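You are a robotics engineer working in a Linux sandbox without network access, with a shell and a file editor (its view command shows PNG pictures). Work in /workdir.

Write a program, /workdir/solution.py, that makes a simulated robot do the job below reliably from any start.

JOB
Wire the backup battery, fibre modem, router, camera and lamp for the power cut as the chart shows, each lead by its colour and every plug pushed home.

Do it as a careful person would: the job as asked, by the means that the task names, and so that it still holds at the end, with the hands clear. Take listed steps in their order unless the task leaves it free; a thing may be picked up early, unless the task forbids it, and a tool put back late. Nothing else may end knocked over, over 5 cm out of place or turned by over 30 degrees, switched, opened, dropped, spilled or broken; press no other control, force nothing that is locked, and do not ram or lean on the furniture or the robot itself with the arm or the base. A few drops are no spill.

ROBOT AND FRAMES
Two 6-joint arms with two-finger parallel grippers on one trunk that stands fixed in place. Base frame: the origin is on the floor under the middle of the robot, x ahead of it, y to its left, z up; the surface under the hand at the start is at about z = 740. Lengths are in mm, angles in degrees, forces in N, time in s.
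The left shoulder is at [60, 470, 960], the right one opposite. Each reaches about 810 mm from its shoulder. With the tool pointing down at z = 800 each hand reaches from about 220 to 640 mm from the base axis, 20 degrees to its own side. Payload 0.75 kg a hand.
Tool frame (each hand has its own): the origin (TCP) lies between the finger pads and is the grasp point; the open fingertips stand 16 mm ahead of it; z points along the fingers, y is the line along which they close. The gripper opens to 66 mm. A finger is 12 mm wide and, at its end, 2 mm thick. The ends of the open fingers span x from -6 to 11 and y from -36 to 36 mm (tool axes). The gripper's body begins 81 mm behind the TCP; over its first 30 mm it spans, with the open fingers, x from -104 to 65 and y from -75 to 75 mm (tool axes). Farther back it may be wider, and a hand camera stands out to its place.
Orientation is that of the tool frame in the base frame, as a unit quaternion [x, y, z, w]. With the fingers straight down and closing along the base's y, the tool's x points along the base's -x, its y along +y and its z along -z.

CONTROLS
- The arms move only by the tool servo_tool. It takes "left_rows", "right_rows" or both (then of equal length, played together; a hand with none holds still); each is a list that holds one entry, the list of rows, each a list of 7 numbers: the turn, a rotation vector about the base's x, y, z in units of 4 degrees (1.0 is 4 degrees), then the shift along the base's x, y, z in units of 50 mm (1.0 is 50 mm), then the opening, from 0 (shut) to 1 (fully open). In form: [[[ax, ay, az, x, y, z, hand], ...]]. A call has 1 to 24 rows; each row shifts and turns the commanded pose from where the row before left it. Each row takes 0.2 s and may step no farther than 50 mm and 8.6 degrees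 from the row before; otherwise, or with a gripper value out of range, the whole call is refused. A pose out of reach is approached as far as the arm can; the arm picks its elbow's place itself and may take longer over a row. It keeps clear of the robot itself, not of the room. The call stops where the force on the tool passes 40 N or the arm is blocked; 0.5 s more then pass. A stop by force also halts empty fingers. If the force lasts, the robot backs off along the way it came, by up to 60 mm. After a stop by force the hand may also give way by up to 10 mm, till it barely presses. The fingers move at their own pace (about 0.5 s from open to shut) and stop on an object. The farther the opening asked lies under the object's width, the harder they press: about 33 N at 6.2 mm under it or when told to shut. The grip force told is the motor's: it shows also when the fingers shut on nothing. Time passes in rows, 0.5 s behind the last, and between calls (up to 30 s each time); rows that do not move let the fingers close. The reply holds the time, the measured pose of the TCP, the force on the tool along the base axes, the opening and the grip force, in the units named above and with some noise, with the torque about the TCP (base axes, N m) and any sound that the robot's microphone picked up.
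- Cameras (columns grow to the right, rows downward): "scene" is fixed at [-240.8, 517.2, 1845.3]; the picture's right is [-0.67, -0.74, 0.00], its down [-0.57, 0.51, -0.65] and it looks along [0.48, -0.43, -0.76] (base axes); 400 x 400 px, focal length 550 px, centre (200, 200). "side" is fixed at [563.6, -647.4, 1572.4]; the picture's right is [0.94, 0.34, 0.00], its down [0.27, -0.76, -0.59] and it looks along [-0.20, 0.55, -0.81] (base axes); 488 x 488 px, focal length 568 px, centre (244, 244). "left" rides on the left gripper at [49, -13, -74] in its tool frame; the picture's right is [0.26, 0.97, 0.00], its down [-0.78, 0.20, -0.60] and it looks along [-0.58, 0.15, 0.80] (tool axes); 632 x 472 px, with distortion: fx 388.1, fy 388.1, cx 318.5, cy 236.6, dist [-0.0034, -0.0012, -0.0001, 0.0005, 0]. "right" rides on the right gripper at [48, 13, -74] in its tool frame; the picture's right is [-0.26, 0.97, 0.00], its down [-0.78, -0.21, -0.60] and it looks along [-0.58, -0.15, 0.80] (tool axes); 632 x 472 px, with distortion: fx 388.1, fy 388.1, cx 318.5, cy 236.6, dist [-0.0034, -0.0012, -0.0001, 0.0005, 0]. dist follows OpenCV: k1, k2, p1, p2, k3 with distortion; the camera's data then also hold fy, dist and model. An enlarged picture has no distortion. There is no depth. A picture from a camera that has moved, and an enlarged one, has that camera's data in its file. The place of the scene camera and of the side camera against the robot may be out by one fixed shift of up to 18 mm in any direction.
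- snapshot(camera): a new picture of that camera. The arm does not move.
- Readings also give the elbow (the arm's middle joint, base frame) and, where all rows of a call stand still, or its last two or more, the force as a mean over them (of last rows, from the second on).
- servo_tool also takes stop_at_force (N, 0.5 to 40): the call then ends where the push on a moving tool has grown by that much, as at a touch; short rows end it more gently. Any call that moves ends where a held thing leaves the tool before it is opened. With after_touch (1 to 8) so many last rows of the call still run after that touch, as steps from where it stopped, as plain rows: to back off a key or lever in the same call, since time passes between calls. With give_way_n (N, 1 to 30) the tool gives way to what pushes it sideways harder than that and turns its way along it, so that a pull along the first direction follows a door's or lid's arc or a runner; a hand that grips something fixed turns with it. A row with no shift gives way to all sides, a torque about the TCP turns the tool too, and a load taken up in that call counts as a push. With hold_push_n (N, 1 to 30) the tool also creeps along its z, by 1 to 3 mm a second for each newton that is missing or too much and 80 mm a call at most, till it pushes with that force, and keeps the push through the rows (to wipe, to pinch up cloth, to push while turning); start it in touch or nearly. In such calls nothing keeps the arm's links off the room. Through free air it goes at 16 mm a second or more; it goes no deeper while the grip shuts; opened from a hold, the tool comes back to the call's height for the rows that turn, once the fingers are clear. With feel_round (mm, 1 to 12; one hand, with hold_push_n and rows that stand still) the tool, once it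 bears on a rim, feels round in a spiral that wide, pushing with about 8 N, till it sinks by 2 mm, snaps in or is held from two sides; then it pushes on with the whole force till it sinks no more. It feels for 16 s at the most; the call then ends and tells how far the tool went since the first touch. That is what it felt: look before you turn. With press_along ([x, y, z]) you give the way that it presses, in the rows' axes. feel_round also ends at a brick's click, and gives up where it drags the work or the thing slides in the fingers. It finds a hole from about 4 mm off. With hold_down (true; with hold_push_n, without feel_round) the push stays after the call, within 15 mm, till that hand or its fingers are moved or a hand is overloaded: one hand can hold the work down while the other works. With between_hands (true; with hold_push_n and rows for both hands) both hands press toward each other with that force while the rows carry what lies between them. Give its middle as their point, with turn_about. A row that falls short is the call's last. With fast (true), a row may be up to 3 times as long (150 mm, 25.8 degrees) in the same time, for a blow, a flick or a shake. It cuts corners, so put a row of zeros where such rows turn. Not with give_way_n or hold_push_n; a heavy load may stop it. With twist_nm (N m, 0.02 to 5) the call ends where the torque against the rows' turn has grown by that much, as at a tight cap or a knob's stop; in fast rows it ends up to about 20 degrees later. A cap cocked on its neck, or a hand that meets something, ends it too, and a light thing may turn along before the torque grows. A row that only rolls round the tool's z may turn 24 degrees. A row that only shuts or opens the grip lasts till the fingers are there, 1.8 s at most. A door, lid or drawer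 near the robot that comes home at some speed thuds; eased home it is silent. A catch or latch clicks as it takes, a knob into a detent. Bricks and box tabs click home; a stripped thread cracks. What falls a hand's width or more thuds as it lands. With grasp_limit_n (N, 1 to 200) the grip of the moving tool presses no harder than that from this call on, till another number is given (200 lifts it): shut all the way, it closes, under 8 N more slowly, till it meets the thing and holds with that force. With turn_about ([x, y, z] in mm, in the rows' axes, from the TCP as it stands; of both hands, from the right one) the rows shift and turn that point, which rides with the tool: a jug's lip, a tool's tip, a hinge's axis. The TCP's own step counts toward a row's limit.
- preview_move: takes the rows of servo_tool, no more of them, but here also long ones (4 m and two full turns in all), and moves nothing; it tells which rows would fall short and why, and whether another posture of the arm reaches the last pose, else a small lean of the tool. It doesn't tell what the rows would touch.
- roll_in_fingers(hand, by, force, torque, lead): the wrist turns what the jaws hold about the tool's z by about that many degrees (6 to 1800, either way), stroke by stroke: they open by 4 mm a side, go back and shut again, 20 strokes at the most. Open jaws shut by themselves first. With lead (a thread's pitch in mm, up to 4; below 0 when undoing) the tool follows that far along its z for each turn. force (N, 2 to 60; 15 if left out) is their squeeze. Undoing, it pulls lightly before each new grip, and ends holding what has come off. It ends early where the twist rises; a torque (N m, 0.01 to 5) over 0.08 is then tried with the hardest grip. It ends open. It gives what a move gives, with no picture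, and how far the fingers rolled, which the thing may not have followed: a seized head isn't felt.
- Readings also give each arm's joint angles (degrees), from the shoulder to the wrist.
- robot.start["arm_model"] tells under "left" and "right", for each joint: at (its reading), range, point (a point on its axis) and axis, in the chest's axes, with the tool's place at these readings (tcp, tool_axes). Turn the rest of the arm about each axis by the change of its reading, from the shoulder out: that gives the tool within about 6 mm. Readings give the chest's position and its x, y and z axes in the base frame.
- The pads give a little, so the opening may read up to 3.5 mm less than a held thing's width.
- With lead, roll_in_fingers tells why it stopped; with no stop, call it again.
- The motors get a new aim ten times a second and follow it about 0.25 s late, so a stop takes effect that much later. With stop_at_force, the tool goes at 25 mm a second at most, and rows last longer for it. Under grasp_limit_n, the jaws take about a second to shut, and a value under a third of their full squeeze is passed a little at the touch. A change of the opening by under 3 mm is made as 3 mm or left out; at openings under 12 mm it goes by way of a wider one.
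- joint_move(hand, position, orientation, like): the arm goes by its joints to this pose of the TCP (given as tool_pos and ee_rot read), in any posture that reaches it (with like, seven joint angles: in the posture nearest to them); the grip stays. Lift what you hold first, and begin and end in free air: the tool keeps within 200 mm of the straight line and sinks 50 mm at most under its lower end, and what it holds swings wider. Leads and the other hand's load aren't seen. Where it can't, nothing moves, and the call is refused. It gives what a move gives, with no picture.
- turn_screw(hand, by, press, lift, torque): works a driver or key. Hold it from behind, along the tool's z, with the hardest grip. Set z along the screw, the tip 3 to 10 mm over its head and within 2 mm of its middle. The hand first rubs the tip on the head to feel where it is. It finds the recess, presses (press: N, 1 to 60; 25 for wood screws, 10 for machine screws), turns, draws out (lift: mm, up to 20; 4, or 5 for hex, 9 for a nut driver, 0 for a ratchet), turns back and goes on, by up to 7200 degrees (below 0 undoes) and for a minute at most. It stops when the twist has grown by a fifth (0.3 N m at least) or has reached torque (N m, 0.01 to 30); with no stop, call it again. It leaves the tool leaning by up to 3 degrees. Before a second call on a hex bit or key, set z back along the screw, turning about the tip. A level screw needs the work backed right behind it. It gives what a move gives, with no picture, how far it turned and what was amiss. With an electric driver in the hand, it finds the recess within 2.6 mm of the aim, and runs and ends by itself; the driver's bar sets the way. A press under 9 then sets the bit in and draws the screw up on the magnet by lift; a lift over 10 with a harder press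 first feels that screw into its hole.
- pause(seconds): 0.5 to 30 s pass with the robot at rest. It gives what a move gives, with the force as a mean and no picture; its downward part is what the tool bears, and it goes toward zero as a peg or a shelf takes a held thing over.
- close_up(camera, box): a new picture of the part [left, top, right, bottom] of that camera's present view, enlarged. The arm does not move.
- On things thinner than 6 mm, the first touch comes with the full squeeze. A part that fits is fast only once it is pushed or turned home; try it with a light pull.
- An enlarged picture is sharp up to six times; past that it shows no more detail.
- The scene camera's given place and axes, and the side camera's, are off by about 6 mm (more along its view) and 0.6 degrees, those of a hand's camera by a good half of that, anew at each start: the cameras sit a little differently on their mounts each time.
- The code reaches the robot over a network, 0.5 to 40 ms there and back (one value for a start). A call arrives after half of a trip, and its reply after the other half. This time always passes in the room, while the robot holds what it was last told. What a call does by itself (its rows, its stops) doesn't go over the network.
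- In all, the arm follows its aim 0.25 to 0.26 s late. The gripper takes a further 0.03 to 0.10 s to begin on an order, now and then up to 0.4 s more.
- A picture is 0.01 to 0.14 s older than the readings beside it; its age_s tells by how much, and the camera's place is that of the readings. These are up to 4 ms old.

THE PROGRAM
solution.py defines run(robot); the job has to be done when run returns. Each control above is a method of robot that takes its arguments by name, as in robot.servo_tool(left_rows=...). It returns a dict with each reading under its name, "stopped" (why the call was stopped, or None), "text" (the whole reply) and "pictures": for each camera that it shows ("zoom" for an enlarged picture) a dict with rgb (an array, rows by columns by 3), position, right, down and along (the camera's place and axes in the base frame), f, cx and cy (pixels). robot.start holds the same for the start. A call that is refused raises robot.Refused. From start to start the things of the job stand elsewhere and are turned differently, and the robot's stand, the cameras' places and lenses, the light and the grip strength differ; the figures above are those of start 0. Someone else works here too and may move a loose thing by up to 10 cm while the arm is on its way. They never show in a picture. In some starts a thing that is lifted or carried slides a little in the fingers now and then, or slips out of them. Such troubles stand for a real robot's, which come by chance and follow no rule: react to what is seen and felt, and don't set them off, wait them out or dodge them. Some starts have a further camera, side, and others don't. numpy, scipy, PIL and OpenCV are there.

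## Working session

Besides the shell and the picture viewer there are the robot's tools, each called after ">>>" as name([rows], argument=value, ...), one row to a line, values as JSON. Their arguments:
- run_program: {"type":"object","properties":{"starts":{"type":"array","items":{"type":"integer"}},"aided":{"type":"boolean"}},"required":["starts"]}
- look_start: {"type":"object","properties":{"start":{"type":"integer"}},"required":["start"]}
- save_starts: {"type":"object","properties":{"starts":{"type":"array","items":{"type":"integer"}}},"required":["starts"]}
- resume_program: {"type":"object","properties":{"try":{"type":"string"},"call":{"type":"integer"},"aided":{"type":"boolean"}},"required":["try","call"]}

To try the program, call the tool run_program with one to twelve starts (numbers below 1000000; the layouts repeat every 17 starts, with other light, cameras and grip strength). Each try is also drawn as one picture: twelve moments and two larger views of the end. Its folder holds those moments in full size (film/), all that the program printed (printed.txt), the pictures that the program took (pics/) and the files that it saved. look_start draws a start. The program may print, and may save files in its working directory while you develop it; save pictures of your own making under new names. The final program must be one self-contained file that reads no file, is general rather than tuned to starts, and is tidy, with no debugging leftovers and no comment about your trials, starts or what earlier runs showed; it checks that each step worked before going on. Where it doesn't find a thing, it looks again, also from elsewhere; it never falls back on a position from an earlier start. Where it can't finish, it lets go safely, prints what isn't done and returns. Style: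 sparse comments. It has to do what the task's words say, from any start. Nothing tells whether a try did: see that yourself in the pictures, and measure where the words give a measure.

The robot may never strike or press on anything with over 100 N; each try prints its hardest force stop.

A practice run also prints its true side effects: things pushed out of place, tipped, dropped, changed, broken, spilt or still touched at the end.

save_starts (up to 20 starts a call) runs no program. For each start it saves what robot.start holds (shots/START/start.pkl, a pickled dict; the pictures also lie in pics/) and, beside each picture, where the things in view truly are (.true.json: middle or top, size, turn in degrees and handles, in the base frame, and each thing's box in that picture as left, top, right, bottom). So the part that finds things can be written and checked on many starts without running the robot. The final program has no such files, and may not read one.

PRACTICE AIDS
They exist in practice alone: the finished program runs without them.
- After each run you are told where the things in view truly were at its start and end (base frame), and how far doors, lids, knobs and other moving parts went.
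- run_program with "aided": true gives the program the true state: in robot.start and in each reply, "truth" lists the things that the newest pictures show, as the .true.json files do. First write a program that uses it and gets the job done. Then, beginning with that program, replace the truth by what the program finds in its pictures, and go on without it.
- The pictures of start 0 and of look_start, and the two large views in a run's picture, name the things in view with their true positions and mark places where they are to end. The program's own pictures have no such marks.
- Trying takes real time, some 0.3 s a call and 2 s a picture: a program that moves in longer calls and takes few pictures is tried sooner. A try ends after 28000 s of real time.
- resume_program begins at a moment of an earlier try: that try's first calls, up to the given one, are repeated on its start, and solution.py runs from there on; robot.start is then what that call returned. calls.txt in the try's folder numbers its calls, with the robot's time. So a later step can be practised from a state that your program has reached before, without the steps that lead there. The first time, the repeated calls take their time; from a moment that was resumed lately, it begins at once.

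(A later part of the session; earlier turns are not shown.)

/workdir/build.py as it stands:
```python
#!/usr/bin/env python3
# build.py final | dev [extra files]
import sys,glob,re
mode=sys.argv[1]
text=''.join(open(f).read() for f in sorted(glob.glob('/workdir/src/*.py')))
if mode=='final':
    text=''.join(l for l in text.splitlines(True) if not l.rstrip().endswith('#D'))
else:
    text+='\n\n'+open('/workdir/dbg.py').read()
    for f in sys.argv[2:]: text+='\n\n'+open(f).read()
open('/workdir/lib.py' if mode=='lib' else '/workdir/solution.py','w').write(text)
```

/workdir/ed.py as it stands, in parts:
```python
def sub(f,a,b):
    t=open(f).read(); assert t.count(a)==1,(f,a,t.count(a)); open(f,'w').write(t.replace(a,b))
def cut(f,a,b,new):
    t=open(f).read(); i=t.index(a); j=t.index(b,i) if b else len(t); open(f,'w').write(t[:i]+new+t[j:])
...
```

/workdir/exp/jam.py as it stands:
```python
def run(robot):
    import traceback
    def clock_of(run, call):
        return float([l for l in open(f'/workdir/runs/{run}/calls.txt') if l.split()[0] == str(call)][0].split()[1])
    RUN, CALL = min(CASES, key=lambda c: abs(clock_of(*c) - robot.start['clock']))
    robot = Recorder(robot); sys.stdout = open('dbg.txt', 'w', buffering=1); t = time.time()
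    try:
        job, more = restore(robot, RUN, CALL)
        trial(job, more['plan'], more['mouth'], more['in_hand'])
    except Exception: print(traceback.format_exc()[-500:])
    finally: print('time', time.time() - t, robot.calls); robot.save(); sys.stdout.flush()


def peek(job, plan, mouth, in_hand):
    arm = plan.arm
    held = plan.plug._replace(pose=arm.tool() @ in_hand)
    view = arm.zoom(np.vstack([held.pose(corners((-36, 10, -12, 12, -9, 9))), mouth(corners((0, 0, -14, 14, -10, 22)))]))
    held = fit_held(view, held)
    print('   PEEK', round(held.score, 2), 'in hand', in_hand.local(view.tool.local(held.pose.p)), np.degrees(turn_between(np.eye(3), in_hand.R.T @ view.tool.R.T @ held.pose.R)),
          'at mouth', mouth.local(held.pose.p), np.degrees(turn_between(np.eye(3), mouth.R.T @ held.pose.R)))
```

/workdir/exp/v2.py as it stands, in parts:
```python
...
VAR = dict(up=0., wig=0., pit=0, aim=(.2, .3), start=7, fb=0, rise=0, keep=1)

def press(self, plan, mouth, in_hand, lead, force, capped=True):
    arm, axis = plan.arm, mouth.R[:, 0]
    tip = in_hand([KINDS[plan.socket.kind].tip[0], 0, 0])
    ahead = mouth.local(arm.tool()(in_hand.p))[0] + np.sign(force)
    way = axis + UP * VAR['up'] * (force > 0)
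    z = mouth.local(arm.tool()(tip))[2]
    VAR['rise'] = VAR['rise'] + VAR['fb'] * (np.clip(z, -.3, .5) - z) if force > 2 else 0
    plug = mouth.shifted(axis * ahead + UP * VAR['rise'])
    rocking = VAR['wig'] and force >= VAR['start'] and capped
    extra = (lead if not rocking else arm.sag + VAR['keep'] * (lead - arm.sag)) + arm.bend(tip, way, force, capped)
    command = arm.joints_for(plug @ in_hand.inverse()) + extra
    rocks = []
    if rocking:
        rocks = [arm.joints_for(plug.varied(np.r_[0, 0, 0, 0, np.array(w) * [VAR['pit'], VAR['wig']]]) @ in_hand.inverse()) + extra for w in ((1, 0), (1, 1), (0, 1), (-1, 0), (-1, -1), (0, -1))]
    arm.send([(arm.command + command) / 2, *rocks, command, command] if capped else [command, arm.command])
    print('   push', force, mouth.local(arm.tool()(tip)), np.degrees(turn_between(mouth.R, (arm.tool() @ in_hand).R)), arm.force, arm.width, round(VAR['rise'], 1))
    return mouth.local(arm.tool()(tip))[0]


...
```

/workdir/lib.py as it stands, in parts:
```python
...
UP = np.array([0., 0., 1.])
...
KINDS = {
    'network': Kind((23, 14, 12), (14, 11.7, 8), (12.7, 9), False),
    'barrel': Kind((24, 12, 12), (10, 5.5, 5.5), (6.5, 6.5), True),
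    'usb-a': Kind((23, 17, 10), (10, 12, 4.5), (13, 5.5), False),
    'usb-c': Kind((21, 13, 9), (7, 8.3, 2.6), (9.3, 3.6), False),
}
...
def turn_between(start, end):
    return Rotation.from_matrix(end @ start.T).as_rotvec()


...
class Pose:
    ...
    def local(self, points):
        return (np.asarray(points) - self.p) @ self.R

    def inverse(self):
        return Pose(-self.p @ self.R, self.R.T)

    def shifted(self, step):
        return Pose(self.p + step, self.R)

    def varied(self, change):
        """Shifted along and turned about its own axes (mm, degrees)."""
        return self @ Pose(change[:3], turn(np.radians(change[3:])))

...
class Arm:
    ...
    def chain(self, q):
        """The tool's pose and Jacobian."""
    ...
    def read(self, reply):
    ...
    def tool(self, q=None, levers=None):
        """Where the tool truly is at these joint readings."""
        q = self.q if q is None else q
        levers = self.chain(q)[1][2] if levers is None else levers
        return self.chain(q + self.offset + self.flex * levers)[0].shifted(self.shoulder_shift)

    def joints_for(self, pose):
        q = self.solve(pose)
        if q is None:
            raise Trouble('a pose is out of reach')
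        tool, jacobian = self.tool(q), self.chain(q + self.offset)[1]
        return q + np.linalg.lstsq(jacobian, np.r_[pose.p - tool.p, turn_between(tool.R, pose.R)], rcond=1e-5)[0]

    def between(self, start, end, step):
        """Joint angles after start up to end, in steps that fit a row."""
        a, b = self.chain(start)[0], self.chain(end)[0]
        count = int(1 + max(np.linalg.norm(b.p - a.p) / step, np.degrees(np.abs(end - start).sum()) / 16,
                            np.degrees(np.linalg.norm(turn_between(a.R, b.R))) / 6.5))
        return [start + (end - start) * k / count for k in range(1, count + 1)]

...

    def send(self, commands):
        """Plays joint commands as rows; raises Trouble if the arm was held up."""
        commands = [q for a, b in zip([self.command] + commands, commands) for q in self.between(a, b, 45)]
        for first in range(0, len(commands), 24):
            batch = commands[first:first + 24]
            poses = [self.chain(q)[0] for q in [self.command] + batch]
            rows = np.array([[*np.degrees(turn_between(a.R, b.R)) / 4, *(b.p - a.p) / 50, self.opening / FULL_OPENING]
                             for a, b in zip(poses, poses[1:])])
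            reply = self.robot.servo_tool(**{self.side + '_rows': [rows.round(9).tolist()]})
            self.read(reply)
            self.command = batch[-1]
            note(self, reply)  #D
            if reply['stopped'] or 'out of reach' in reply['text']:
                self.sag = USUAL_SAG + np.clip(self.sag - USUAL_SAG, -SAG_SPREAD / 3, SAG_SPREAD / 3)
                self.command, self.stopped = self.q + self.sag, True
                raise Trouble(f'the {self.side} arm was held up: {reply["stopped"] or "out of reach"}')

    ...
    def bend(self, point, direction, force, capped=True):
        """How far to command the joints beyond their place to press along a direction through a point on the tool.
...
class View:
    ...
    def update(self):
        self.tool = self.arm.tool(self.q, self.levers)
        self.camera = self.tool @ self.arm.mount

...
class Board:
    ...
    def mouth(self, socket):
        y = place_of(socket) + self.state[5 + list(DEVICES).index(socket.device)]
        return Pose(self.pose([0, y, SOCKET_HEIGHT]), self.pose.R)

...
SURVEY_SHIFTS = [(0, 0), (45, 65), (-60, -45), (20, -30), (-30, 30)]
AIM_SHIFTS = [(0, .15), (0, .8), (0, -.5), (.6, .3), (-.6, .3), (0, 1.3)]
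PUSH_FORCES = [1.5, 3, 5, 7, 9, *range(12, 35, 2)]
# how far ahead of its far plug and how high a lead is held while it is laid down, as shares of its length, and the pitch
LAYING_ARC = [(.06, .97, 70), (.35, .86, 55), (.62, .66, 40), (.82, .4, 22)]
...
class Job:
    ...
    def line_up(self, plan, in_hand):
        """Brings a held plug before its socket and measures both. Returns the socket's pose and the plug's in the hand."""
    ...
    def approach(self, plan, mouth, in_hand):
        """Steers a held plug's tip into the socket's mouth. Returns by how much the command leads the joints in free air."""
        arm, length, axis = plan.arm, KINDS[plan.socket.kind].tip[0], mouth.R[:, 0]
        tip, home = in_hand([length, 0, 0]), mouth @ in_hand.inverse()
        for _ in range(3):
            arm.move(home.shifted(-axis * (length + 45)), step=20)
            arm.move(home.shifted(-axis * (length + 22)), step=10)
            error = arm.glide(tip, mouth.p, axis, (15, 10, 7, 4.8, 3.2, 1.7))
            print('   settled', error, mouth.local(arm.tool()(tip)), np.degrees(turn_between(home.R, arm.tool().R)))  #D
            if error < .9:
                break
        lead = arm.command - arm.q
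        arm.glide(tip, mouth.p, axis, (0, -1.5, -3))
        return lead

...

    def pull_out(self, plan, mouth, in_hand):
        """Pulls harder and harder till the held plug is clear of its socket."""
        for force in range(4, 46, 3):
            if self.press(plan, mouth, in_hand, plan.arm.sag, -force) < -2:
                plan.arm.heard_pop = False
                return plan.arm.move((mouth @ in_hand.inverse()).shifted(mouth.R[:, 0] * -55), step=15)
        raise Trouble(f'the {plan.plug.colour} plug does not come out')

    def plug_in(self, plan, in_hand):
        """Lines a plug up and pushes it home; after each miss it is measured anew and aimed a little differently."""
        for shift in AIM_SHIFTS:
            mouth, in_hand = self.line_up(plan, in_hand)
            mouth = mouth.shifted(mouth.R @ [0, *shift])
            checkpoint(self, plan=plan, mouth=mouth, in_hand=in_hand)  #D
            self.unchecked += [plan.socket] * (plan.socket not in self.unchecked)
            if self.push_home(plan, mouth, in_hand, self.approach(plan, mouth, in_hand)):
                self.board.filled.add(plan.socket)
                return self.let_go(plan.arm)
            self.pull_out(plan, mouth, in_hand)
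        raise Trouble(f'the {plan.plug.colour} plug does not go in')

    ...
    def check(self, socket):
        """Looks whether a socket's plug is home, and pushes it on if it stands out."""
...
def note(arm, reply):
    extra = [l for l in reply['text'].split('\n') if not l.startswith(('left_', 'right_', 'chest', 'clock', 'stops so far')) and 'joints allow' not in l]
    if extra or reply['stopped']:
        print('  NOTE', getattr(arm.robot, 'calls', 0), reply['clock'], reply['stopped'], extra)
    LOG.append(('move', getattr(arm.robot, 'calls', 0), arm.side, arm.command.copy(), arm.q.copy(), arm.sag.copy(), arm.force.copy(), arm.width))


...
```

```bash
cd /workdir; cat >> exp/v2.py <<'EOF'


def blow(job, plan, mouth, in_hand, lead, force):
    arm, axis = plan.arm, mouth.R[:, 0]
    tip = in_hand([KINDS[plan.socket.kind].tip[0], 0, 0])
    ahead = mouth.local(arm.tool()(in_hand.p))[0] + 1
    base = arm.joints_for((mouth @ in_hand.inverse()).shifted(axis * ahead)) + lead
    hard, soft = base + arm.bend(tip, axis + UP * VAR['up'], force, False), base + arm.bend(tip, axis, 12)
    n = int(1 + np.linalg.norm(arm.chain(hard)[0].p - arm.chain(arm.command)[0].p) / 140)
    m = int(1 + np.linalg.norm(arm.chain(hard)[0].p - arm.chain(soft)[0].p) / 140)
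    batch = [arm.command + (hard - arm.command) * k / n for k in range(1, n + 1)] + [hard] * VAR['hold'] + [hard + (soft - hard) * k / m for k in range(1, m + 1)]
    poses = [arm.chain(q)[0] for q in [arm.command] + batch]
    rows = np.array([[*np.degrees(turn_between(a.R, b.R)) / 4, *(b.p - a.p) / 50, 0] for a, b in zip(poses, poses[1:])])
    reply = arm.robot.servo_tool(**{arm.side + '_rows': [rows.round(9).tolist()]}, fast=True)
    arm.read(reply); arm.command = batch[-1]; note(arm, reply)
    if reply['stopped'] or 'out of reach' in reply['text']:
        arm.command, arm.stopped = arm.q + arm.sag, True
    print('   BLOW', force, len(rows), mouth.local(arm.tool()(tip)), np.degrees(turn_between(mouth.R, (arm.tool() @ in_hand).R)), arm.force, arm.width)


def push_home(self, plan, mouth, in_hand, lead):
    arm = plan.arm
    arm.heard_snap = False
    try:
        for force in VAR['ramp']:
            self.press(plan, mouth, in_hand, lead, force)
            if arm.heard_snap: break
    except Trouble as t: print(t)
    for force in VAR['blows']:
        if arm.heard_snap: break
        blow(self, plan, mouth, in_hand, lead, force)
        if not arm.heard_snap: self.press(plan, mouth, in_hand, lead, 12)
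    self.press(plan, mouth, in_hand, lead, 0)
    return arm.heard_snap


Job.push_home = push_home
VAR.update(hold=1, ramp=(1.5, 3, 5, 7, 9, 12, 15), blows=(22, 26, 30, 34, 38, 42))
EOF
echo "[dict(wig=0,fb=0),dict(hold=0),dict(hold=1,up=.1)]" > exp/variants.txt; ./build.py dev exp/jam.py exp/v2.py
```

```text
(no output)
```

>>> resume_program(try="033_start58", call=264)

```text
start 58: the program ran to its end; ended at 485 s after 35 calls; force stops 0; side effects: wj red lead a is still touched; picture: runs/038_start58/film.png
truly, at the start (base frame, mm): yellow lead middle [419.0, 41.0, 743.0]; yellow plug middle [415.0, 225.0, 746.0], turned 1.0 degrees; yellow plug middle [422.0, -144.0, 746.0], turned -179.0 degrees; white lead middle [334.0, -65.0, 745.0]; white plug middle [383.0, 131.0, 745.0], turned -16.0 degrees; white plug middle [285.0, -258.0, 744.0], turned 167.0 degrees; black lead middle [347.0, 25.0, 745.0]; black plug middle [333.0, 227.0, 746.0], turned 4.0 degrees; black plug middle [361.0, -178.0, 746.0], turned -176.0 degrees; green lead middle [335.0, -205.0, 743.0]; green plug middle [312.0, 16.0, 745.0], turned -6.0 degrees; green plug middle [327.0, -423.0, 744.0], turned 165.0 degrees; red lead middle [377.0, -74.0, 743.0]; red plug middle [322.0, 167.0, 746.0], turned 8.0 degrees; red plug middle [427.0, -318.0, 746.0], turned -167.0 degrees; blue lead middle [266.0, -74.0, 743.0]
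truly, at the end (base frame, mm): yellow lead middle [385.0, 229.0, 766.0]; yellow plug middle [479.0, 298.0, 780.0], turned -90.0 degrees; yellow plug middle [479.0, 161.0, 780.0], turned -90.0 degrees; white lead middle [331.0, -72.0, 744.0]; white plug middle [381.0, 123.0, 745.0], turned -16.0 degrees; white plug middle [285.0, -267.0, 744.0], turned 169.0 degrees; black lead middle [342.0, 25.0, 744.0]; black plug middle [337.0, 228.0, 746.0], turned 4.0 degrees; black plug middle [362.0, -177.0, 746.0], turned -171.0 degrees; green lead middle [335.0, -205.0, 743.0]; green plug middle [311.0, 17.0, 745.0], turned -3.0 degrees; green plug middle [327.0, -424.0, 744.0], turned 164.0 degrees; red lead middle [296.0, -30.0, 763.0]; red plug middle [402.0, 2.0, 799.0], turned -90.0 degrees; red plug middle [287.0, 143.0, 746.0], turned -8.0 degrees; blue lead middle [262.0, -74.0, 743.0]
```

```bash
cd /workdir; grep -v "^   fit\|push -" runs/038_start58/dbg.txt | cut -c1-150
```

```text
Socket(device='BACKUP', label='9V', y=69, kind='barrel', colour='red') right (12, 25, -10, 0.7, 0, 6)
   settled 0.6412515306565854 [-1.54  0.57  0.29] [ 0.04  0.24 -0.12]
lead [-0.41  1.28 -2.62  0.66  1.07 -0.82] [-0.1   0.57 -1.94  0.54  0.89 -0.47]
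   push 1.5 [ 1.79  0.28 -0.52] [-0.11  0.38 -0.03] [-10.7 -11.9   4.4] 10.3 0
   push 3 [ 2.78  0.49 -1.03] [-0.05 -0.03  0.18] [-2.3  3.4  3.8] 10.3 0.0
   push 5 [ 2.87  0.25 -1.13] [-0.12 -0.02  0.2 ] [-10.2  -4.7   1.9] 10.3 0.0
   push 7 [ 3.17  0.2  -1.23] [-0.07 -0.    0.22] [-16.6 -10.5   2.8] 10.3 0.0
   push 9 [ 3.47  0.05 -1.24] [-0.1  -0.01  0.25] [-18.8  -9.1   2.7] 10.3 0.0
   push 12 [ 4.38 -0.   -1.39] [-0.13 -0.08  0.44] [-18.7  -3.1   1.6] 10.3 0.0
   push 15 [ 4.97 -0.01 -1.45] [-0.39 -0.02  0.61] [-25.1  -9.4   1.4] 10.3 0.0
  NOTE 283 469.0 stopped in row 3 (right hand): the arm was blocked; the commanded pose is now the measured one ['stopped in row 3 (right hand): the a
   BLOW 22 3 [ 5.3   0.38 -0.94] [-0.5  -0.19  0.71] [-1.1 -2.   1.1] 10.3
   push 12 [ 5.78 -0.   -1.39] [-0.6  -0.08  0.53] [-22.4  -8.3   3. ] 10.3 0.0
  NOTE 285 471.1 stopped in row 3 (right hand): the arm was blocked; the commanded pose is now the measured one ['stopped in row 3 (right hand): the a
   BLOW 26 3 [ 6.27  0.32 -0.87] [-1.03 -0.05  0.45] [-1.6 -1.3 -0.2] 10.3
   push 12 [ 6.46  0.18 -1.47] [-0.85 -0.29  0.63] [-19.7  -3.3   3.6] 10.3 0.0
  NOTE 287 473.3 stopped in row 3 (right hand): the arm was blocked; the commanded pose is now the measured one ['heard: snap', 'stopped in row 3 (rig
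   BLOW 30 3 [10.04  0.13  0.86] [-0.93 -1.04  0.95] [ 0.5 -0.9  1. ] 10.3
   push 0 [10.08  0.08  0.71] [ 0.31  0.16 -0.29] [-6.4 -7.9  4. ] 10.3 0
RESULT {'up': 0.0, 'wig': 0, 'pit': 0, 'aim': (0.2, 0.3), 'start': 7, 'fb': 0, 'rise': 0, 'keep': 1, 'hold': 1, 'ramp': (1.5, 3, 5, 7, 9, 12, 15), 'bl
   PEEK 1.0 in hand [-0.38  0.15 -0.1 ] [ 0.04 -1.    0.61] at mouth [-0.3   0.28  0.64] [ 0.35 -0.85  0.32]
  NOTE 296 482.7 None ['heard: pop']
   held 1.0 [-0.17  0.05  2.54] [ -0.57 -12.19   0.54]
Traceback (most recent call last):
  File "solution.py", line 1885, in run
    trial(job, more['plan'], more['mouth'], more['in_hand'])
    ~~~~~^^^^^^^^^^^^^^^^^^^^^^^^^^^^^^^^^^^^^^^^^^^^^^^^^^^
  File "solution.py", line 1937, in trial
    mouth, in_hand = job.line_up(plan, in_hand)
                     ~~~~~~~~~~~^^^^^^^^^^^^^^^
  File "solution.py", line 1559, in line_up
    raise Trouble(f'the {held.colour} plug has slipped')
<run_path>.Trouble: the red plug has slipped

time 59.52900719642639 299
```

```bash
cd /workdir; sed -i "s/extra = (lead if not rocking else arm.sag + VAR\['keep'\] \* (lead - arm.sag))/extra = arm.sag + VAR['keep'] * (lead - arm.sag)/; s/shifted(axis \* ahead)) + lead$/shifted(axis * ahead)) + arm.sag + VAR['keep'] * (lead - arm.sag)/" exp/v2.py; grep -n "keep" exp/v2.py | cut -c1-160; echo "[dict(wig=0,fb=0,keep=.3,hold=0,ramp=(3,5,7,9,12,15,18),blows=(26,30,34,38,42)),dict(keep=0),dict(hold=1,up=.1)]" > exp/variants.txt; ./build.py dev exp/jam.py exp/v2.py
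```

```text
2:VAR = dict(up=0., wig=0., pit=0, aim=(.2, .3), start=7, fb=0, rise=0, keep=1)
14:    extra = arm.sag + VAR['keep'] * (lead - arm.sag) + arm.bend(tip, way, force, capped)
47:    base = arm.joints_for((mouth @ in_hand.inverse()).shifted(axis * ahead)) + arm.sag + VAR['keep'] * (lead - arm.sag)
```

>>> resume_program(try="033_start58", call=264)

```text
start 58: the program ran to its end; ended at 488 s after 38 calls; force stops 0; side effects: wj red lead a is still touched; picture: runs/039_start58/film.png
truly, at the start (base frame, mm): yellow lead middle [419.0, 41.0, 743.0]; yellow plug middle [415.0, 225.0, 746.0], turned 1.0 degrees; yellow plug middle [422.0, -144.0, 746.0], turned -179.0 degrees; white lead middle [334.0, -65.0, 745.0]; white plug middle [383.0, 131.0, 745.0], turned -16.0 degrees; white plug middle [285.0, -258.0, 744.0], turned 167.0 degrees; black lead middle [347.0, 25.0, 745.0]; black plug middle [333.0, 227.0, 746.0], turned 4.0 degrees; black plug middle [361.0, -178.0, 746.0], turned -176.0 degrees; green lead middle [335.0, -205.0, 743.0]; green plug middle [312.0, 16.0, 745.0], turned -6.0 degrees; green plug middle [327.0, -423.0, 744.0], turned 165.0 degrees; red lead middle [377.0, -74.0, 743.0]; red plug middle [322.0, 167.0, 746.0], turned 8.0 degrees; red plug middle [427.0, -318.0, 746.0], turned -167.0 degrees; blue lead middle [266.0, -74.0, 743.0]
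truly, at the end (base frame, mm): yellow lead middle [385.0, 229.0, 766.0]; yellow plug middle [479.0, 298.0, 780.0], turned -90.0 degrees; yellow plug middle [479.0, 161.0, 780.0], turned -90.0 degrees; white lead middle [331.0, -72.0, 744.0]; white plug middle [381.0, 123.0, 745.0], turned -16.0 degrees; white plug middle [285.0, -267.0, 744.0], turned 169.0 degrees; black lead middle [342.0, 25.0, 744.0]; black plug middle [337.0, 228.0, 746.0], turned 4.0 degrees; black plug middle [362.0, -177.0, 746.0], turned -171.0 degrees; green lead middle [335.0, -205.0, 743.0]; green plug middle [311.0, 17.0, 745.0], turned -3.0 degrees; green plug middle [327.0, -424.0, 744.0], turned 164.0 degrees; red lead middle [298.0, -31.0, 765.0]; red plug middle [400.0, 2.0, 800.0], turned -90.0 degrees; red plug middle [287.0, 143.0, 746.0], turned -8.0 degrees; blue lead middle [266.0, -74.0, 743.0]
```

```bash
cd /workdir; grep -v "^   fit\|push -" runs/039_start58/dbg.txt | cut -c1-130
```

```text
Socket(device='BACKUP', label='9V', y=69, kind='barrel', colour='red') right (12, 25, -10, 0.7, 0, 6)
   settled 0.1792167505763137 [-2.03  0.07  0.16] [0.11 0.24 0.36]
lead [-0.32  1.48 -3.07  0.46  1.43 -0.54] [-0.04  0.68 -1.98  0.24  0.97 -0.12]
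   push 3 [2.49 0.21 0.16] [-0.06  0.02  0.19] [-8.8 -6.6  1.5] 10.5 0.0
   push 5 [2.68 0.05 0.09] [ 0.06 -0.06 -0.08] [-12.1  -8.8   1.2] 10.5 0.0
   push 7 [3.07 0.17 0.09] [-0.03 -0.25  0.11] [-8.4 -0.6  1.6] 10.5 0.0
   push 9 [3.26 0.07 0.09] [-0.03 -0.26  0.1 ] [-13.4  -3.9   1.1] 10.5 0.0
   push 12 [ 3.55 -0.12 -0.01] [-0.11 -0.26  0.23] [-19.2  -6.6   1.4] 10.3 0.0
   push 15 [ 4.67 -0.3   0.22] [-0.24 -0.34  0.5 ] [-24.1  -9.3   0. ] 10.3 0.0
   push 18 [ 5.25 -0.1   0.33] [-0.41 -0.35  0.49] [-23.1  -6.8   0.6] 10.3 0.0
  NOTE 283 468.6 stopped in row 2 (right hand): the arm was blocked; the commanded pose is now the measured one ['stopped in row 2
   BLOW 26 2 [5.43 0.41 0.84] [-0.44 -0.53  0.57] [-1.5 -2.5  1. ] 10.3
   push 12 [ 5.59 -0.08  0.33] [-0.44  0.07  0.26] [-21.9 -10.1   0.8] 10.3 0.0
  NOTE 285 470.8 stopped in row 2 (right hand): the arm was blocked; the commanded pose is now the measured one ['stopped in row 2
   BLOW 30 2 [6.15 0.32 0.77] [-0.88  0.    0.37] [2.6 3.2 0.2] 10.3
   push 12 [ 6.53  0.19 -1.07] [-0.44 -0.34  0.5 ] [-12.7   6.    2. ] 10.3 0.0
  NOTE 287 472.9 stopped in row 2 (right hand): the arm was blocked; the commanded pose is now the measured one ['stopped in row 2
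   BLOW 34 2 [ 8.12  0.21 -0.35] [-0.92 -0.8   0.82] [2.6 7.3 2.4] 10.3
   push 12 [ 8.44 -0.12 -0.9 ] [-0.58 -0.56  0.76] [-20.4  -6.4   1.2] 10.3 0.0
  NOTE 289 475.1 stopped in row 2 (right hand): the arm was blocked; the commanded pose is now the measured one ['heard: snap', 's
   BLOW 38 2 [10.23  0.36  0.62] [-0.75 -0.99  1.12] [-1.7 -2.8 -0.9] 10.5
   push 0 [10.39  0.27  0.56] [-0.26 -0.54  0.65] [-3.4 -3.3  2.3] 10.5 0
RESULT {'up': 0.0, 'wig': 0, 'pit': 0, 'aim': (0.2, 0.3), 'start': 7, 'fb': 0, 'rise': 0, 'keep': 0.3, 'hold': 0, 'ramp': (3, 5, 7
   PEEK 1.0 in hand [-0.24  0.09  0.01] [-0.   -0.45  0.59] at mouth [0.15 0.24 0.48] [-0.26 -0.99  1.23]
  NOTE 299 485.4 None ['heard: pop']
   held 1.0 [0.24 0.21 2.61] [ -0.49 -10.72   1.18]
Traceback (most recent call last):
  File "solution.py", line 1885, in run
    trial(job, more['plan'], more['mouth'], more['in_hand'])
    ~~~~~^^^^^^^^^^^^^^^^^^^^^^^^^^^^^^^^^^^^^^^^^^^^^^^^^^^
  File "solution.py", line 1937, in trial
    mouth, in_hand = job.line_up(plan, in_hand)
                     ~~~~~~~~~~~^^^^^^^^^^^^^^^
  File "solution.py", line 1559, in line_up
    raise Trouble(f'the {held.colour} plug has slipped')
<run_path>.Trouble: the red plug has slipped

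time 65.05944657325745 302
```

```bash
cd /workdir; cat ed.py; cat > /tmp/e1.py <<'EOF'
from ed import *
sub(B, '''    def between(self, start, end, step):
        """Joint angles after start up to end, in steps that fit a row."""
        a, b = self.chain(start)[0], self.chain(end)[0]
        count = int(1 + max(np.linalg.norm(b.p - a.p) / step, np.degrees(np.abs(end - start).sum()) / 16,
                            np.degrees(np.linalg.norm(turn_between(a.R, b.R))) / 6.5))
''', '''    def between(self, start, end, step, pace=1):
        """Joint angles after start up to end, in steps that fit a row."""
        a, b = self.chain(start)[0], self.chain(end)[0]
        count = int(1 + max(np.linalg.norm(b.p - a.p) / step, np.degrees(np.abs(end - start).sum()) / 16,
                            np.degrees(np.linalg.norm(turn_between(a.R, b.R))) / 6.5) / pace)
''')
sub(B, '''    def send(self, commands):''', '''    def send(self, commands, fast=False):''')
sub(B, '''for q in self.between(a, b, 45)]''', '''for q in self.between(a, b, 45, 3 if fast else 1)]''')
sub(B, '''servo_tool(**{self.side + '_rows': [rows.round(9).tolist()]})''', '''servo_tool(**{self.side + '_rows': [rows.round(9).tolist()]}, fast=fast)''')
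sub(G, '''AIM_SHIFTS = [(0, .15), (0, .8), (0, -.5), (.6, .3), (-.6, .3), (0, 1.3)]
PUSH_FORCES = [1.5, 3, 5, 7, 9, *range(12, 35, 2)]
''', '''# outward and upward from the middle of a socket; a plug that meets the rim slides the other way
AIM_SHIFTS = [(.2, .35), (.2, .9), (0, -.3), (.8, .4), (-.5, .4), (.2, 1.4)]
STEADY_FORCES, BRIEF_FORCES = (3, 5, 7, 9, 12, 14, 16, 18, 20), (25, 29, 33, 37, 41, 45)
ROCKING = [(1, 0), (1, 1), (0, 1), (-1, 0), (-1, -1), (0, -1)]
''')
sub(G, '''Returns by how much the command leads the joints in free air."""''', '''Returns by how much the command has to lead the joints."""''')
sub(G, '''        lead = arm.command - arm.q
        arm.glide''', '''        lead = .3 * (arm.command - arm.q) + .7 * arm.sag
        arm.glide''')
cut(G, '''    def press(self, plan''', '''    def pull_out(''', '''    def press(self, plan, mouth, in_hand, lead, force, rock=False):
        """Presses a held plug along its socket's axis, or pulls if the force is negative. Returns how deep its tip is.
        The soft arm can give a high force only briefly."""
        def command(newtons, tilt=(0, 0)):
            plug = mouth.varied(np.r_[mouth.local(arm.tool()(in_hand.p))[0] + np.sign(force), 0, 0, 0, tilt])
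            bend = arm.bend(tip, mouth.R[:, 0], newtons, capped=newtons not in BRIEF_FORCES)
            return arm.joints_for(plug @ in_hand.inverse()) + lead + bend

        arm, tip = plan.arm, in_hand([KINDS[plan.socket.kind].tip[0], 0, 0])
        steady = 12 if force in BRIEF_FORCES else force
        try:
            arm.send([(arm.command + command(steady)) / 2] + [command(steady, tilt) for tilt in ROCKING * rock + [(0, 0)] * 2])
            if force in BRIEF_FORCES:
                arm.send([command(force)] * 2 + [arm.command], fast=True)
        except Trouble:
            if force < 0:
                raise
        print('   push', force, mouth.local(arm.tool()(tip)), np.degrees(turn_between(mouth.R, (arm.tool() @ in_hand).R)), arm.force, arm.width)  #D
        return mouth.local(arm.tool()(tip))[0]

    def push_home(self, plan, mouth, in_hand, lead):
        """Pushes harder and harder till the plug is heard to snap in, then eases off. Tells whether it did.
        Rocking keeps a plug from binding, but makes a round one creep in the fingers."""
        arm, kind, share = plan.arm, KINDS[plan.socket.kind], 0
        arm.heard_snap = False
        for force in STEADY_FORCES + BRIEF_FORCES:
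            rock = force in STEADY_FORCES[3:] and (share < .3 or not kind.round)
            share = self.press(plan, mouth, in_hand, lead, force, rock) / kind.tip[0]
            stuck = force >= 12 and share < .17 or force >= 20 and share < .35
            if arm.heard_snap or stuck or share > 1.3:
                break
        self.press(plan, mouth, in_hand, lead, 0)
        return arm.heard_snap

''')
sub(G, '''        for shift in AIM_SHIFTS:
            mouth, in_hand = self.line_up(plan, in_hand)
            mouth = mouth.shifted(mouth.R @ [0, *shift])
''', '''        for outward, upward in AIM_SHIFTS:
            mouth, in_hand = self.line_up(plan, in_hand)
            mouth = mouth.shifted(mouth.R @ [0, outward * plan.arm.sign, upward])
''')
EOF
PYTHONPATH=/workdir python3 /tmp/e1.py; ./build.py lib; awk 'length>130 && !/#D$/ {print FILENAME": "FNR": "length}' src/*.py
cat > exp/v3.py <<'EOF'
CASES = [('033_start62', 238), ('033_start58', 264), ('033_start57', 209), ('033_start58', 620), ('033_start63', 454)]


def trial(job, plan, mouth, in_hand):
    print(plan.socket, plan.arm.side, tuple(plan.hold))
    global checkpoint
    checkpoint = lambda *a, **k: None
    job.plug_in(plan, in_hand)
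    job.check(plan.socket)
EOF
./build.py dev exp/jam.py exp/v3.py
```

```text
def sub(f,a,b):
    t=open(f).read(); assert t.count(a)==1,(f,a,t.count(a)); open(f,'w').write(t.replace(a,b))
def cut(f,a,b,new):
    t=open(f).read(); i=t.index(a); j=t.index(b,i) if b else len(t); open(f,'w').write(t[:i]+new+t[j:])
A,B,C,D,E,F,G=[f'/workdir/src/{n}.py' for n in 'a_base b_arm c_board d_space e_table f_plan g_job'.split()]
```

>>> resume_program(try="033_start58", call=264)

```text
start 58: the program ran to its end; ended at 464 s after 16 calls; force stops 0; side effects: wj red lead a is still touched; picture: runs/040_start58/film.png
truly, at the start (base frame, mm): yellow lead middle [419.0, 41.0, 743.0]; yellow plug middle [415.0, 225.0, 746.0], turned 1.0 degrees; yellow plug middle [422.0, -144.0, 746.0], turned -179.0 degrees; white lead middle [334.0, -65.0, 745.0]; white plug middle [383.0, 131.0, 745.0], turned -16.0 degrees; white plug middle [285.0, -258.0, 744.0], turned 167.0 degrees; black lead middle [347.0, 25.0, 745.0]; black plug middle [333.0, 227.0, 746.0], turned 4.0 degrees; black plug middle [361.0, -178.0, 746.0], turned -176.0 degrees; green lead middle [335.0, -205.0, 743.0]; green plug middle [312.0, 16.0, 745.0], turned -6.0 degrees; green plug middle [327.0, -423.0, 744.0], turned 165.0 degrees; red lead middle [377.0, -74.0, 743.0]; red plug middle [322.0, 167.0, 746.0], turned 8.0 degrees; red plug middle [427.0, -318.0, 746.0], turned -167.0 degrees; blue lead middle [266.0, -74.0, 743.0]
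truly, at the end (base frame, mm): yellow lead middle [385.0, 229.0, 766.0]; yellow plug middle [479.0, 298.0, 780.0], turned -90.0 degrees; yellow plug middle [479.0, 161.0, 780.0], turned -90.0 degrees; white lead middle [331.0, -72.0, 744.0]; white plug middle [381.0, 123.0, 745.0], turned -16.0 degrees; white plug middle [285.0, -267.0, 744.0], turned 169.0 degrees; black lead middle [342.0, 25.0, 744.0]; black plug middle [337.0, 228.0, 746.0], turned 4.0 degrees; black plug middle [362.0, -177.0, 746.0], turned -171.0 degrees; green lead middle [335.0, -205.0, 743.0]; green plug middle [311.0, 17.0, 745.0], turned -4.0 degrees; green plug middle [327.0, -424.0, 744.0], turned 164.0 degrees; red lead middle [323.0, -33.0, 754.0]; red plug middle [470.0, -16.0, 779.0], turned -90.0 degrees; red plug middle [291.0, 143.0, 746.0], turned -6.0 degrees; blue lead middle [266.0, -74.0, 743.0]
```

>>> resume_program(try="033_start62", call=238)

```text
start 62: the program ran to its end; ended at 435 s after 16 calls; force stops 0; side effects: wj yellow lead a is still touched; picture: runs/041_start62/film.png
truly, at the start (base frame, mm): yellow lead middle [390.0, -30.0, 744.0]; yellow plug middle [392.0, 154.0, 746.0], turned -5.0 degrees; yellow plug middle [425.0, -210.0, 747.0], turned -160.0 degrees; white lead middle [403.0, -324.0, 743.0]; white plug middle [407.0, -122.0, 745.0], turned 1.0 degrees; white plug middle [396.0, -523.0, 744.0], turned 179.0 degrees; black lead middle [309.0, -91.0, 746.0]; black plug middle [345.0, 105.0, 746.0], turned -19.0 degrees; black plug middle [329.0, -291.0, 746.0], turned -168.0 degrees; green lead middle [305.0, -269.0, 743.0]; green plug middle [349.0, -47.0, 745.0], turned -14.0 degrees; green plug middle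 [267.0, -490.0, 744.0], turned 173.0 degrees; red lead middle [306.0, -36.0, 743.0]; red plug middle [261.0, 209.0, 746.0], turned 11.0 degrees; red plug middle [362.0, -278.0, 746.0], turned -169.0 degrees; blue lead middle [293.0, -126.0, 744.0]
truly, at the end (base frame, mm): yellow lead middle [330.0, 133.0, 765.0]; yellow plug middle [420.0, 61.0, 780.0], turned -89.0 degrees; yellow plug middle [429.0, 198.0, 780.0], turned -90.0 degrees; white lead middle [396.0, -298.0, 743.0]; white plug middle [381.0, -97.0, 745.0], turned 7.0 degrees; white plug middle [397.0, -498.0, 744.0], turned 179.0 degrees; black lead middle [307.0, -91.0, 745.0]; black plug middle [331.0, 109.0, 746.0], turned -17.0 degrees; black plug middle [322.0, -293.0, 746.0], turned -170.0 degrees; green lead middle [304.0, -269.0, 743.0]; green plug middle [346.0, -46.0, 745.0], turned -13.0 degrees; green plug middle [267.0, -490.0, 744.0], turned 173.0 degrees; red lead middle [306.0, -36.0, 743.0]; red plug middle [261.0, 209.0, 746.0], turned 10.0 degrees; red plug middle [362.0, -278.0, 746.0], turned -169.0 degrees; blue lead middle [294.0, -126.0, 744.0]
```

```bash
cd /workdir; grep -hv "^   fit\|push -" runs/040_start58/dbg.txt runs/041_start62/dbg.txt | cut -c1-130
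```

```text
Socket(device='BACKUP', label='9V', y=69, kind='barrel', colour='red') right (12, 25, -10, 0.7, 0, 6)
   held 0.98 [ 0.12  0.11 -0.05] [ 0.03 -0.07  0.34]
   socket [-0.   -0.24 -0.21] 10.5
   settled 0.3628876363639716 [-1.53  0.11  0.34] [ 0.16  0.42 -0.42]
   push 3 [ 2.74  0.78 -1.02] [0.07 0.04 0.01] [0.3 7.3 1.9] 10.8
   push 5 [ 2.75  0.57 -0.9 ] [-0.04  0.06  0.18] [-7.2 -1.6 -0.6] 10.5
   push 7 [ 2.96  0.5  -1.03] [-0.04  0.06  0.21] [-10.2  -3.2  -0.1] 10.5
, line 1608, in push_home
    share = self.press(plan, mouth, in_hand, lead, force, rock) / kind.tip[0]
            ~~~~~~~~~~^^^^^^^^^^^^^^^^^^^^^^^^^^^^^^^^^^^^^^^^^
  File "solution.py", line 1592, in press
    arm.send([(arm.command + command(steady)) / 2] + [command(steady, tilt) for tilt in ROCKING * rock + [(0, 0)] * 2])
                                                                                        ~~~~~~~~^~~~~~
TypeError: can't multiply sequence by non-int of type 'numpy.bool'

time 33.72158741950989 280
Socket(device='ROUTER', label='WAN', y=46, kind='network', colour='yellow') left (12, 25, 0, 0.7, 0, 6)
   held 0.97 [ 0.   -0.26  0.  ] [ 0.89 -0.15 -0.89]
   socket [0.   0.2  0.05] 12.9
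   settled 0.20258270474504628 [-1.24  0.15 -0.14] [ 0.38  0.05 -0.46]
   push 3 [ 2.16 -1.18  0.33] [ 0.19  0.14 -0.4 ] [-5.5  0.5  1.6] 12.9
   push 5 [ 2.94 -1.47  0.19] [-0.15  0.    0.01] [-6.6  0.  -0.2] 12.9
   push 7 [ 3.42 -1.44  0.17] [ 0.08  0.05 -0.52] [-12.4   5.2  -0.4] 12.9
, line 1608, in push_home
    share = self.press(plan, mouth, in_hand, lead, force, rock) / kind.tip[0]
            ~~~~~~~~~~^^^^^^^^^^^^^^^^^^^^^^^^^^^^^^^^^^^^^^^^^
  File "solution.py", line 1592, in press
    arm.send([(arm.command + command(steady)) / 2] + [command(steady, tilt) for tilt in ROCKING * rock + [(0, 0)] * 2])
                                                                                        ~~~~~~~~^~~~~~
TypeError: can't multiply sequence by non-int of type 'numpy.bool'

time 30.171761989593506 254
```

```bash
cd /workdir; cat > /tmp/e1.py <<'EOF'
from ed import *
sub(G, '''        steady = 12 if force in BRIEF_FORCES else force
''', '''        steady, tilts = 12 if force in BRIEF_FORCES else force, ROCKING if rock else []
''')
sub(G, "for tilt in ROCKING * rock + [(0, 0)] * 2])", "for tilt in tilts + [(0, 0)] * 2])")
EOF
PYTHONPATH=/workdir python3 /tmp/e1.py; ./build.py lib; ./build.py dev exp/jam.py exp/v3.py
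```

```text
(no output)
```

>>> resume_program(try="033_start58", call=264)

```text
start 58: the program ran to its end; ended at 484 s after 32 calls; force stops 0; side effects: none; picture: runs/042_start58/film.png
truly, at the start (base frame, mm): yellow lead middle [419.0, 41.0, 743.0]; yellow plug middle [415.0, 225.0, 746.0], turned 1.0 degrees; yellow plug middle [422.0, -144.0, 746.0], turned -179.0 degrees; white lead middle [334.0, -65.0, 745.0]; white plug middle [383.0, 131.0, 745.0], turned -16.0 degrees; white plug middle [285.0, -258.0, 744.0], turned 167.0 degrees; black lead middle [347.0, 25.0, 745.0]; black plug middle [333.0, 227.0, 746.0], turned 4.0 degrees; black plug middle [361.0, -178.0, 746.0], turned -176.0 degrees; green lead middle [335.0, -205.0, 743.0]; green plug middle [312.0, 16.0, 745.0], turned -6.0 degrees; green plug middle [327.0, -423.0, 744.0], turned 165.0 degrees; red lead middle [377.0, -74.0, 743.0]; red plug middle [322.0, 167.0, 746.0], turned 8.0 degrees; red plug middle [427.0, -318.0, 746.0], turned -167.0 degrees; blue lead middle [266.0, -74.0, 743.0]
truly, at the end (base frame, mm): yellow lead middle [385.0, 229.0, 766.0]; yellow plug middle [479.0, 298.0, 780.0], turned -90.0 degrees; yellow plug middle [479.0, 161.0, 780.0], turned -90.0 degrees; white lead middle [331.0, -72.0, 744.0]; white plug middle [381.0, 123.0, 745.0], turned -16.0 degrees; white plug middle [285.0, -267.0, 744.0], turned 169.0 degrees; black lead middle [342.0, 25.0, 744.0]; black plug middle [337.0, 228.0, 746.0], turned 4.0 degrees; black plug middle [362.0, -177.0, 746.0], turned -171.0 degrees; green lead middle [335.0, -205.0, 743.0]; green plug middle [311.0, 17.0, 745.0], turned -3.0 degrees; green plug middle [327.0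, -424.0, 744.0], turned 164.0 degrees; red lead middle [325.0, -32.0, 756.0]; red plug middle [477.0, -16.0, 781.0], turned -91.0 degrees; red plug middle [290.0, 143.0, 746.0], turned -6.0 degrees; blue lead middle [266.0, -74.0, 743.0]
```

>>> resume_program(try="033_start62", call=238)

```text
start 62: the program ran to its end; ended at 457 s after 27 calls; force stops 0; side effects: none; picture: runs/043_start62/film.png
truly, at the start (base frame, mm): yellow lead middle [390.0, -30.0, 744.0]; yellow plug middle [392.0, 154.0, 746.0], turned -5.0 degrees; yellow plug middle [425.0, -210.0, 747.0], turned -160.0 degrees; white lead middle [403.0, -324.0, 743.0]; white plug middle [407.0, -122.0, 745.0], turned 1.0 degrees; white plug middle [396.0, -523.0, 744.0], turned 179.0 degrees; black lead middle [309.0, -91.0, 746.0]; black plug middle [345.0, 105.0, 746.0], turned -19.0 degrees; black plug middle [329.0, -291.0, 746.0], turned -168.0 degrees; green lead middle [305.0, -269.0, 743.0]; green plug middle [349.0, -47.0, 745.0], turned -14.0 degrees; green plug middle [267.0, -490.0, 744.0], turned 173.0 degrees; red lead middle [306.0, -36.0, 743.0]; red plug middle [261.0, 209.0, 746.0], turned 11.0 degrees; red plug middle [362.0, -278.0, 746.0], turned -169.0 degrees; blue lead middle [293.0, -126.0, 744.0]
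truly, at the end (base frame, mm): yellow lead middle [334.0, 134.0, 765.0]; yellow plug middle [429.0, 61.0, 780.0], turned -89.0 degrees; yellow plug middle [429.0, 198.0, 780.0], turned -90.0 degrees; white lead middle [396.0, -298.0, 743.0]; white plug middle [381.0, -97.0, 745.0], turned 7.0 degrees; white plug middle [397.0, -498.0, 744.0], turned 179.0 degrees; black lead middle [307.0, -91.0, 745.0]; black plug middle [331.0, 109.0, 746.0], turned -17.0 degrees; black plug middle [322.0, -293.0, 746.0], turned -170.0 degrees; green lead middle [304.0, -269.0, 743.0]; green plug middle [346.0, -46.0, 745.0], turned -13.0 degrees; green plug middle [267.0, -490.0, 744.0], turned 173.0 degrees; red lead middle [306.0, -36.0, 743.0]; red plug middle [362.0, -278.0, 746.0], turned -169.0 degrees; blue lead middle [294.0, -126.0, 744.0]; blue plug middle [299.0, -395.0, 746.0], turned -175.0 degrees
```

```bash
cd /workdir; grep -hv "^   fit\|push -" runs/042_start58/dbg.txt runs/043_start62/dbg.txt | cut -c1-130
```

```text
Socket(device='BACKUP', label='9V', y=69, kind='barrel', colour='red') right (12, 25, -10, 0.7, 0, 6)
   held 1.0 [ 0.16  0.14 -0.03] [-0.   -0.26  0.47]
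   socket [ 0.   -0.2  -0.23] 10.5
   settled 0.8644484763858152 [-2.02  0.51  0.69] [0.27 0.25 0.06]
   push 3 [ 2.29  0.38 -0.42] [0.18 0.23 0.15] [-2.5  2.2  1.6] 10.8
   push 5 [ 2.67  0.04 -0.52] [0.15 0.2  0.15] [-6.   1.6  2.4] 10.8
   push 7 [ 3.03 -0.09 -0.46] [ 0.26  0.08 -0.02] [-13.8  -8.8   1.9] 10.8
   push 9 [ 3.57 -0.03 -0.52] [ 0.21 -0.02  0.06] [-18.5  -9.1   0.2] 10.8
   push 12 [ 3.77 -0.06 -0.61] [ 0.14 -0.03  0.23] [-18.   -4.4   0.2] 10.8
   push 14 [ 4.76 -0.07 -0.66] [-0.08 -0.11  0.5 ] [-18.   -2.7   0.3] 10.8
   push 16 [ 5.07 -0.16 -0.65] [-0.09 -0.12  0.48] [-24.1  -7.5  -0.3] 10.8
   push 18 [ 5.86  0.08 -0.45] [-0.22 -0.15  0.4 ] [-20.6  -0.5   1.5] 10.5
   push 20 [ 6.06  0.27 -0.46] [-0.17 -0.16  0.44] [-26.4  -5.7   2.3] 10.5
  NOTE 288 473.4 stopped in row 3 (right hand): the arm was blocked; the commanded pose is now the measured one ['stopped in row 3
   push 25 [6.5  0.27 0.62] [-0.34 -0.47  0.37] [-2.7 -2.6  0.3] 10.5
  NOTE 290 475.6 stopped in row 3 (right hand): the arm was blocked; the commanded pose is now the measured one ['heard: snap', 's
   push 29 [9.65 0.76 1.72] [-1.   -0.68  0.9 ] [-0.9 -1.6 -0.5] 10.5
   push 0 [9.69 0.71 1.25] [-0.43 -0.19  0.37] [-3.3 -5.5  3.4] 10.5
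   resync [-0.07  1.08 -2.83 -0.06  1.32  0.22] [-0.01 -0.39 -0.78 -0.01  0.22 -0.03] [ 0.01  0.99 -0.12  0.01 -0.22  0.03]
   gap -0.7417094063837195 BACKUP 9V 0
time 50.038450479507446 296
Socket(device='ROUTER', label='WAN', y=46, kind='network', colour='yellow') left (12, 25, 0, 0.7, 0, 6)
   held 0.97 [ 0.01 -0.26 -0.01] [ 0.88 -0.12 -0.89]
   socket [-0.    0.18 -0.01] 12.9
   settled 0.43541941111943067 [-1.21 -0.06  0.43] [ 0.18  0.2  -0.02]
   push 3 [ 2.47 -0.78  0.02] [-0.03  0.25  0.03] [-2.  -3.   0.7] 12.9
   push 5 [ 2.66 -0.93  0.03] [-0.    0.22 -0.04] [-8.4  3.   1.1] 12.9
   push 7 [ 3.16 -0.99 -0.13] [ 0.06  0.13 -0.07] [-12.    5.9   0.8] 12.9
   push 9 [ 7.27 -1.02 -0.27] [ 0.07 -0.36 -0.67] [-12.7   2.    0.4] 12.9
   push 12 [ 8.28 -1.21 -0.21] [ 0.24 -0.29 -0.74] [-17.1   4.2   0.9] 12.9
   push 14 [ 8.8  -1.49 -0.32] [ 0.24 -0.27 -0.73] [-19.7   3.8   2. ] 12.9
   push 16 [ 9.19 -1.58 -0.38] [ 0.34 -0.21 -0.81] [-24.3   5.8   1.9] 12.9
   push 18 [11.12 -1.55 -0.56] [ 0.26 -0.57 -0.98] [-23.    1.5   0.4] 12.9
  NOTE 260 449.8 None ['heard: snap']
   push 20 [13.33 -1.79 -0.38] [ 0.21 -0.52 -1.08] [-26.2   8.6  -0.4] 12.9
   push 0 [12.72 -0.84  0.2 ] [-0.08 -0.06 -0.44] [-5.5  6.5  1.2] 12.9
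   gap 0.08248191296089724 ROUTER WAN 0
time 58.504178285598755 265
```

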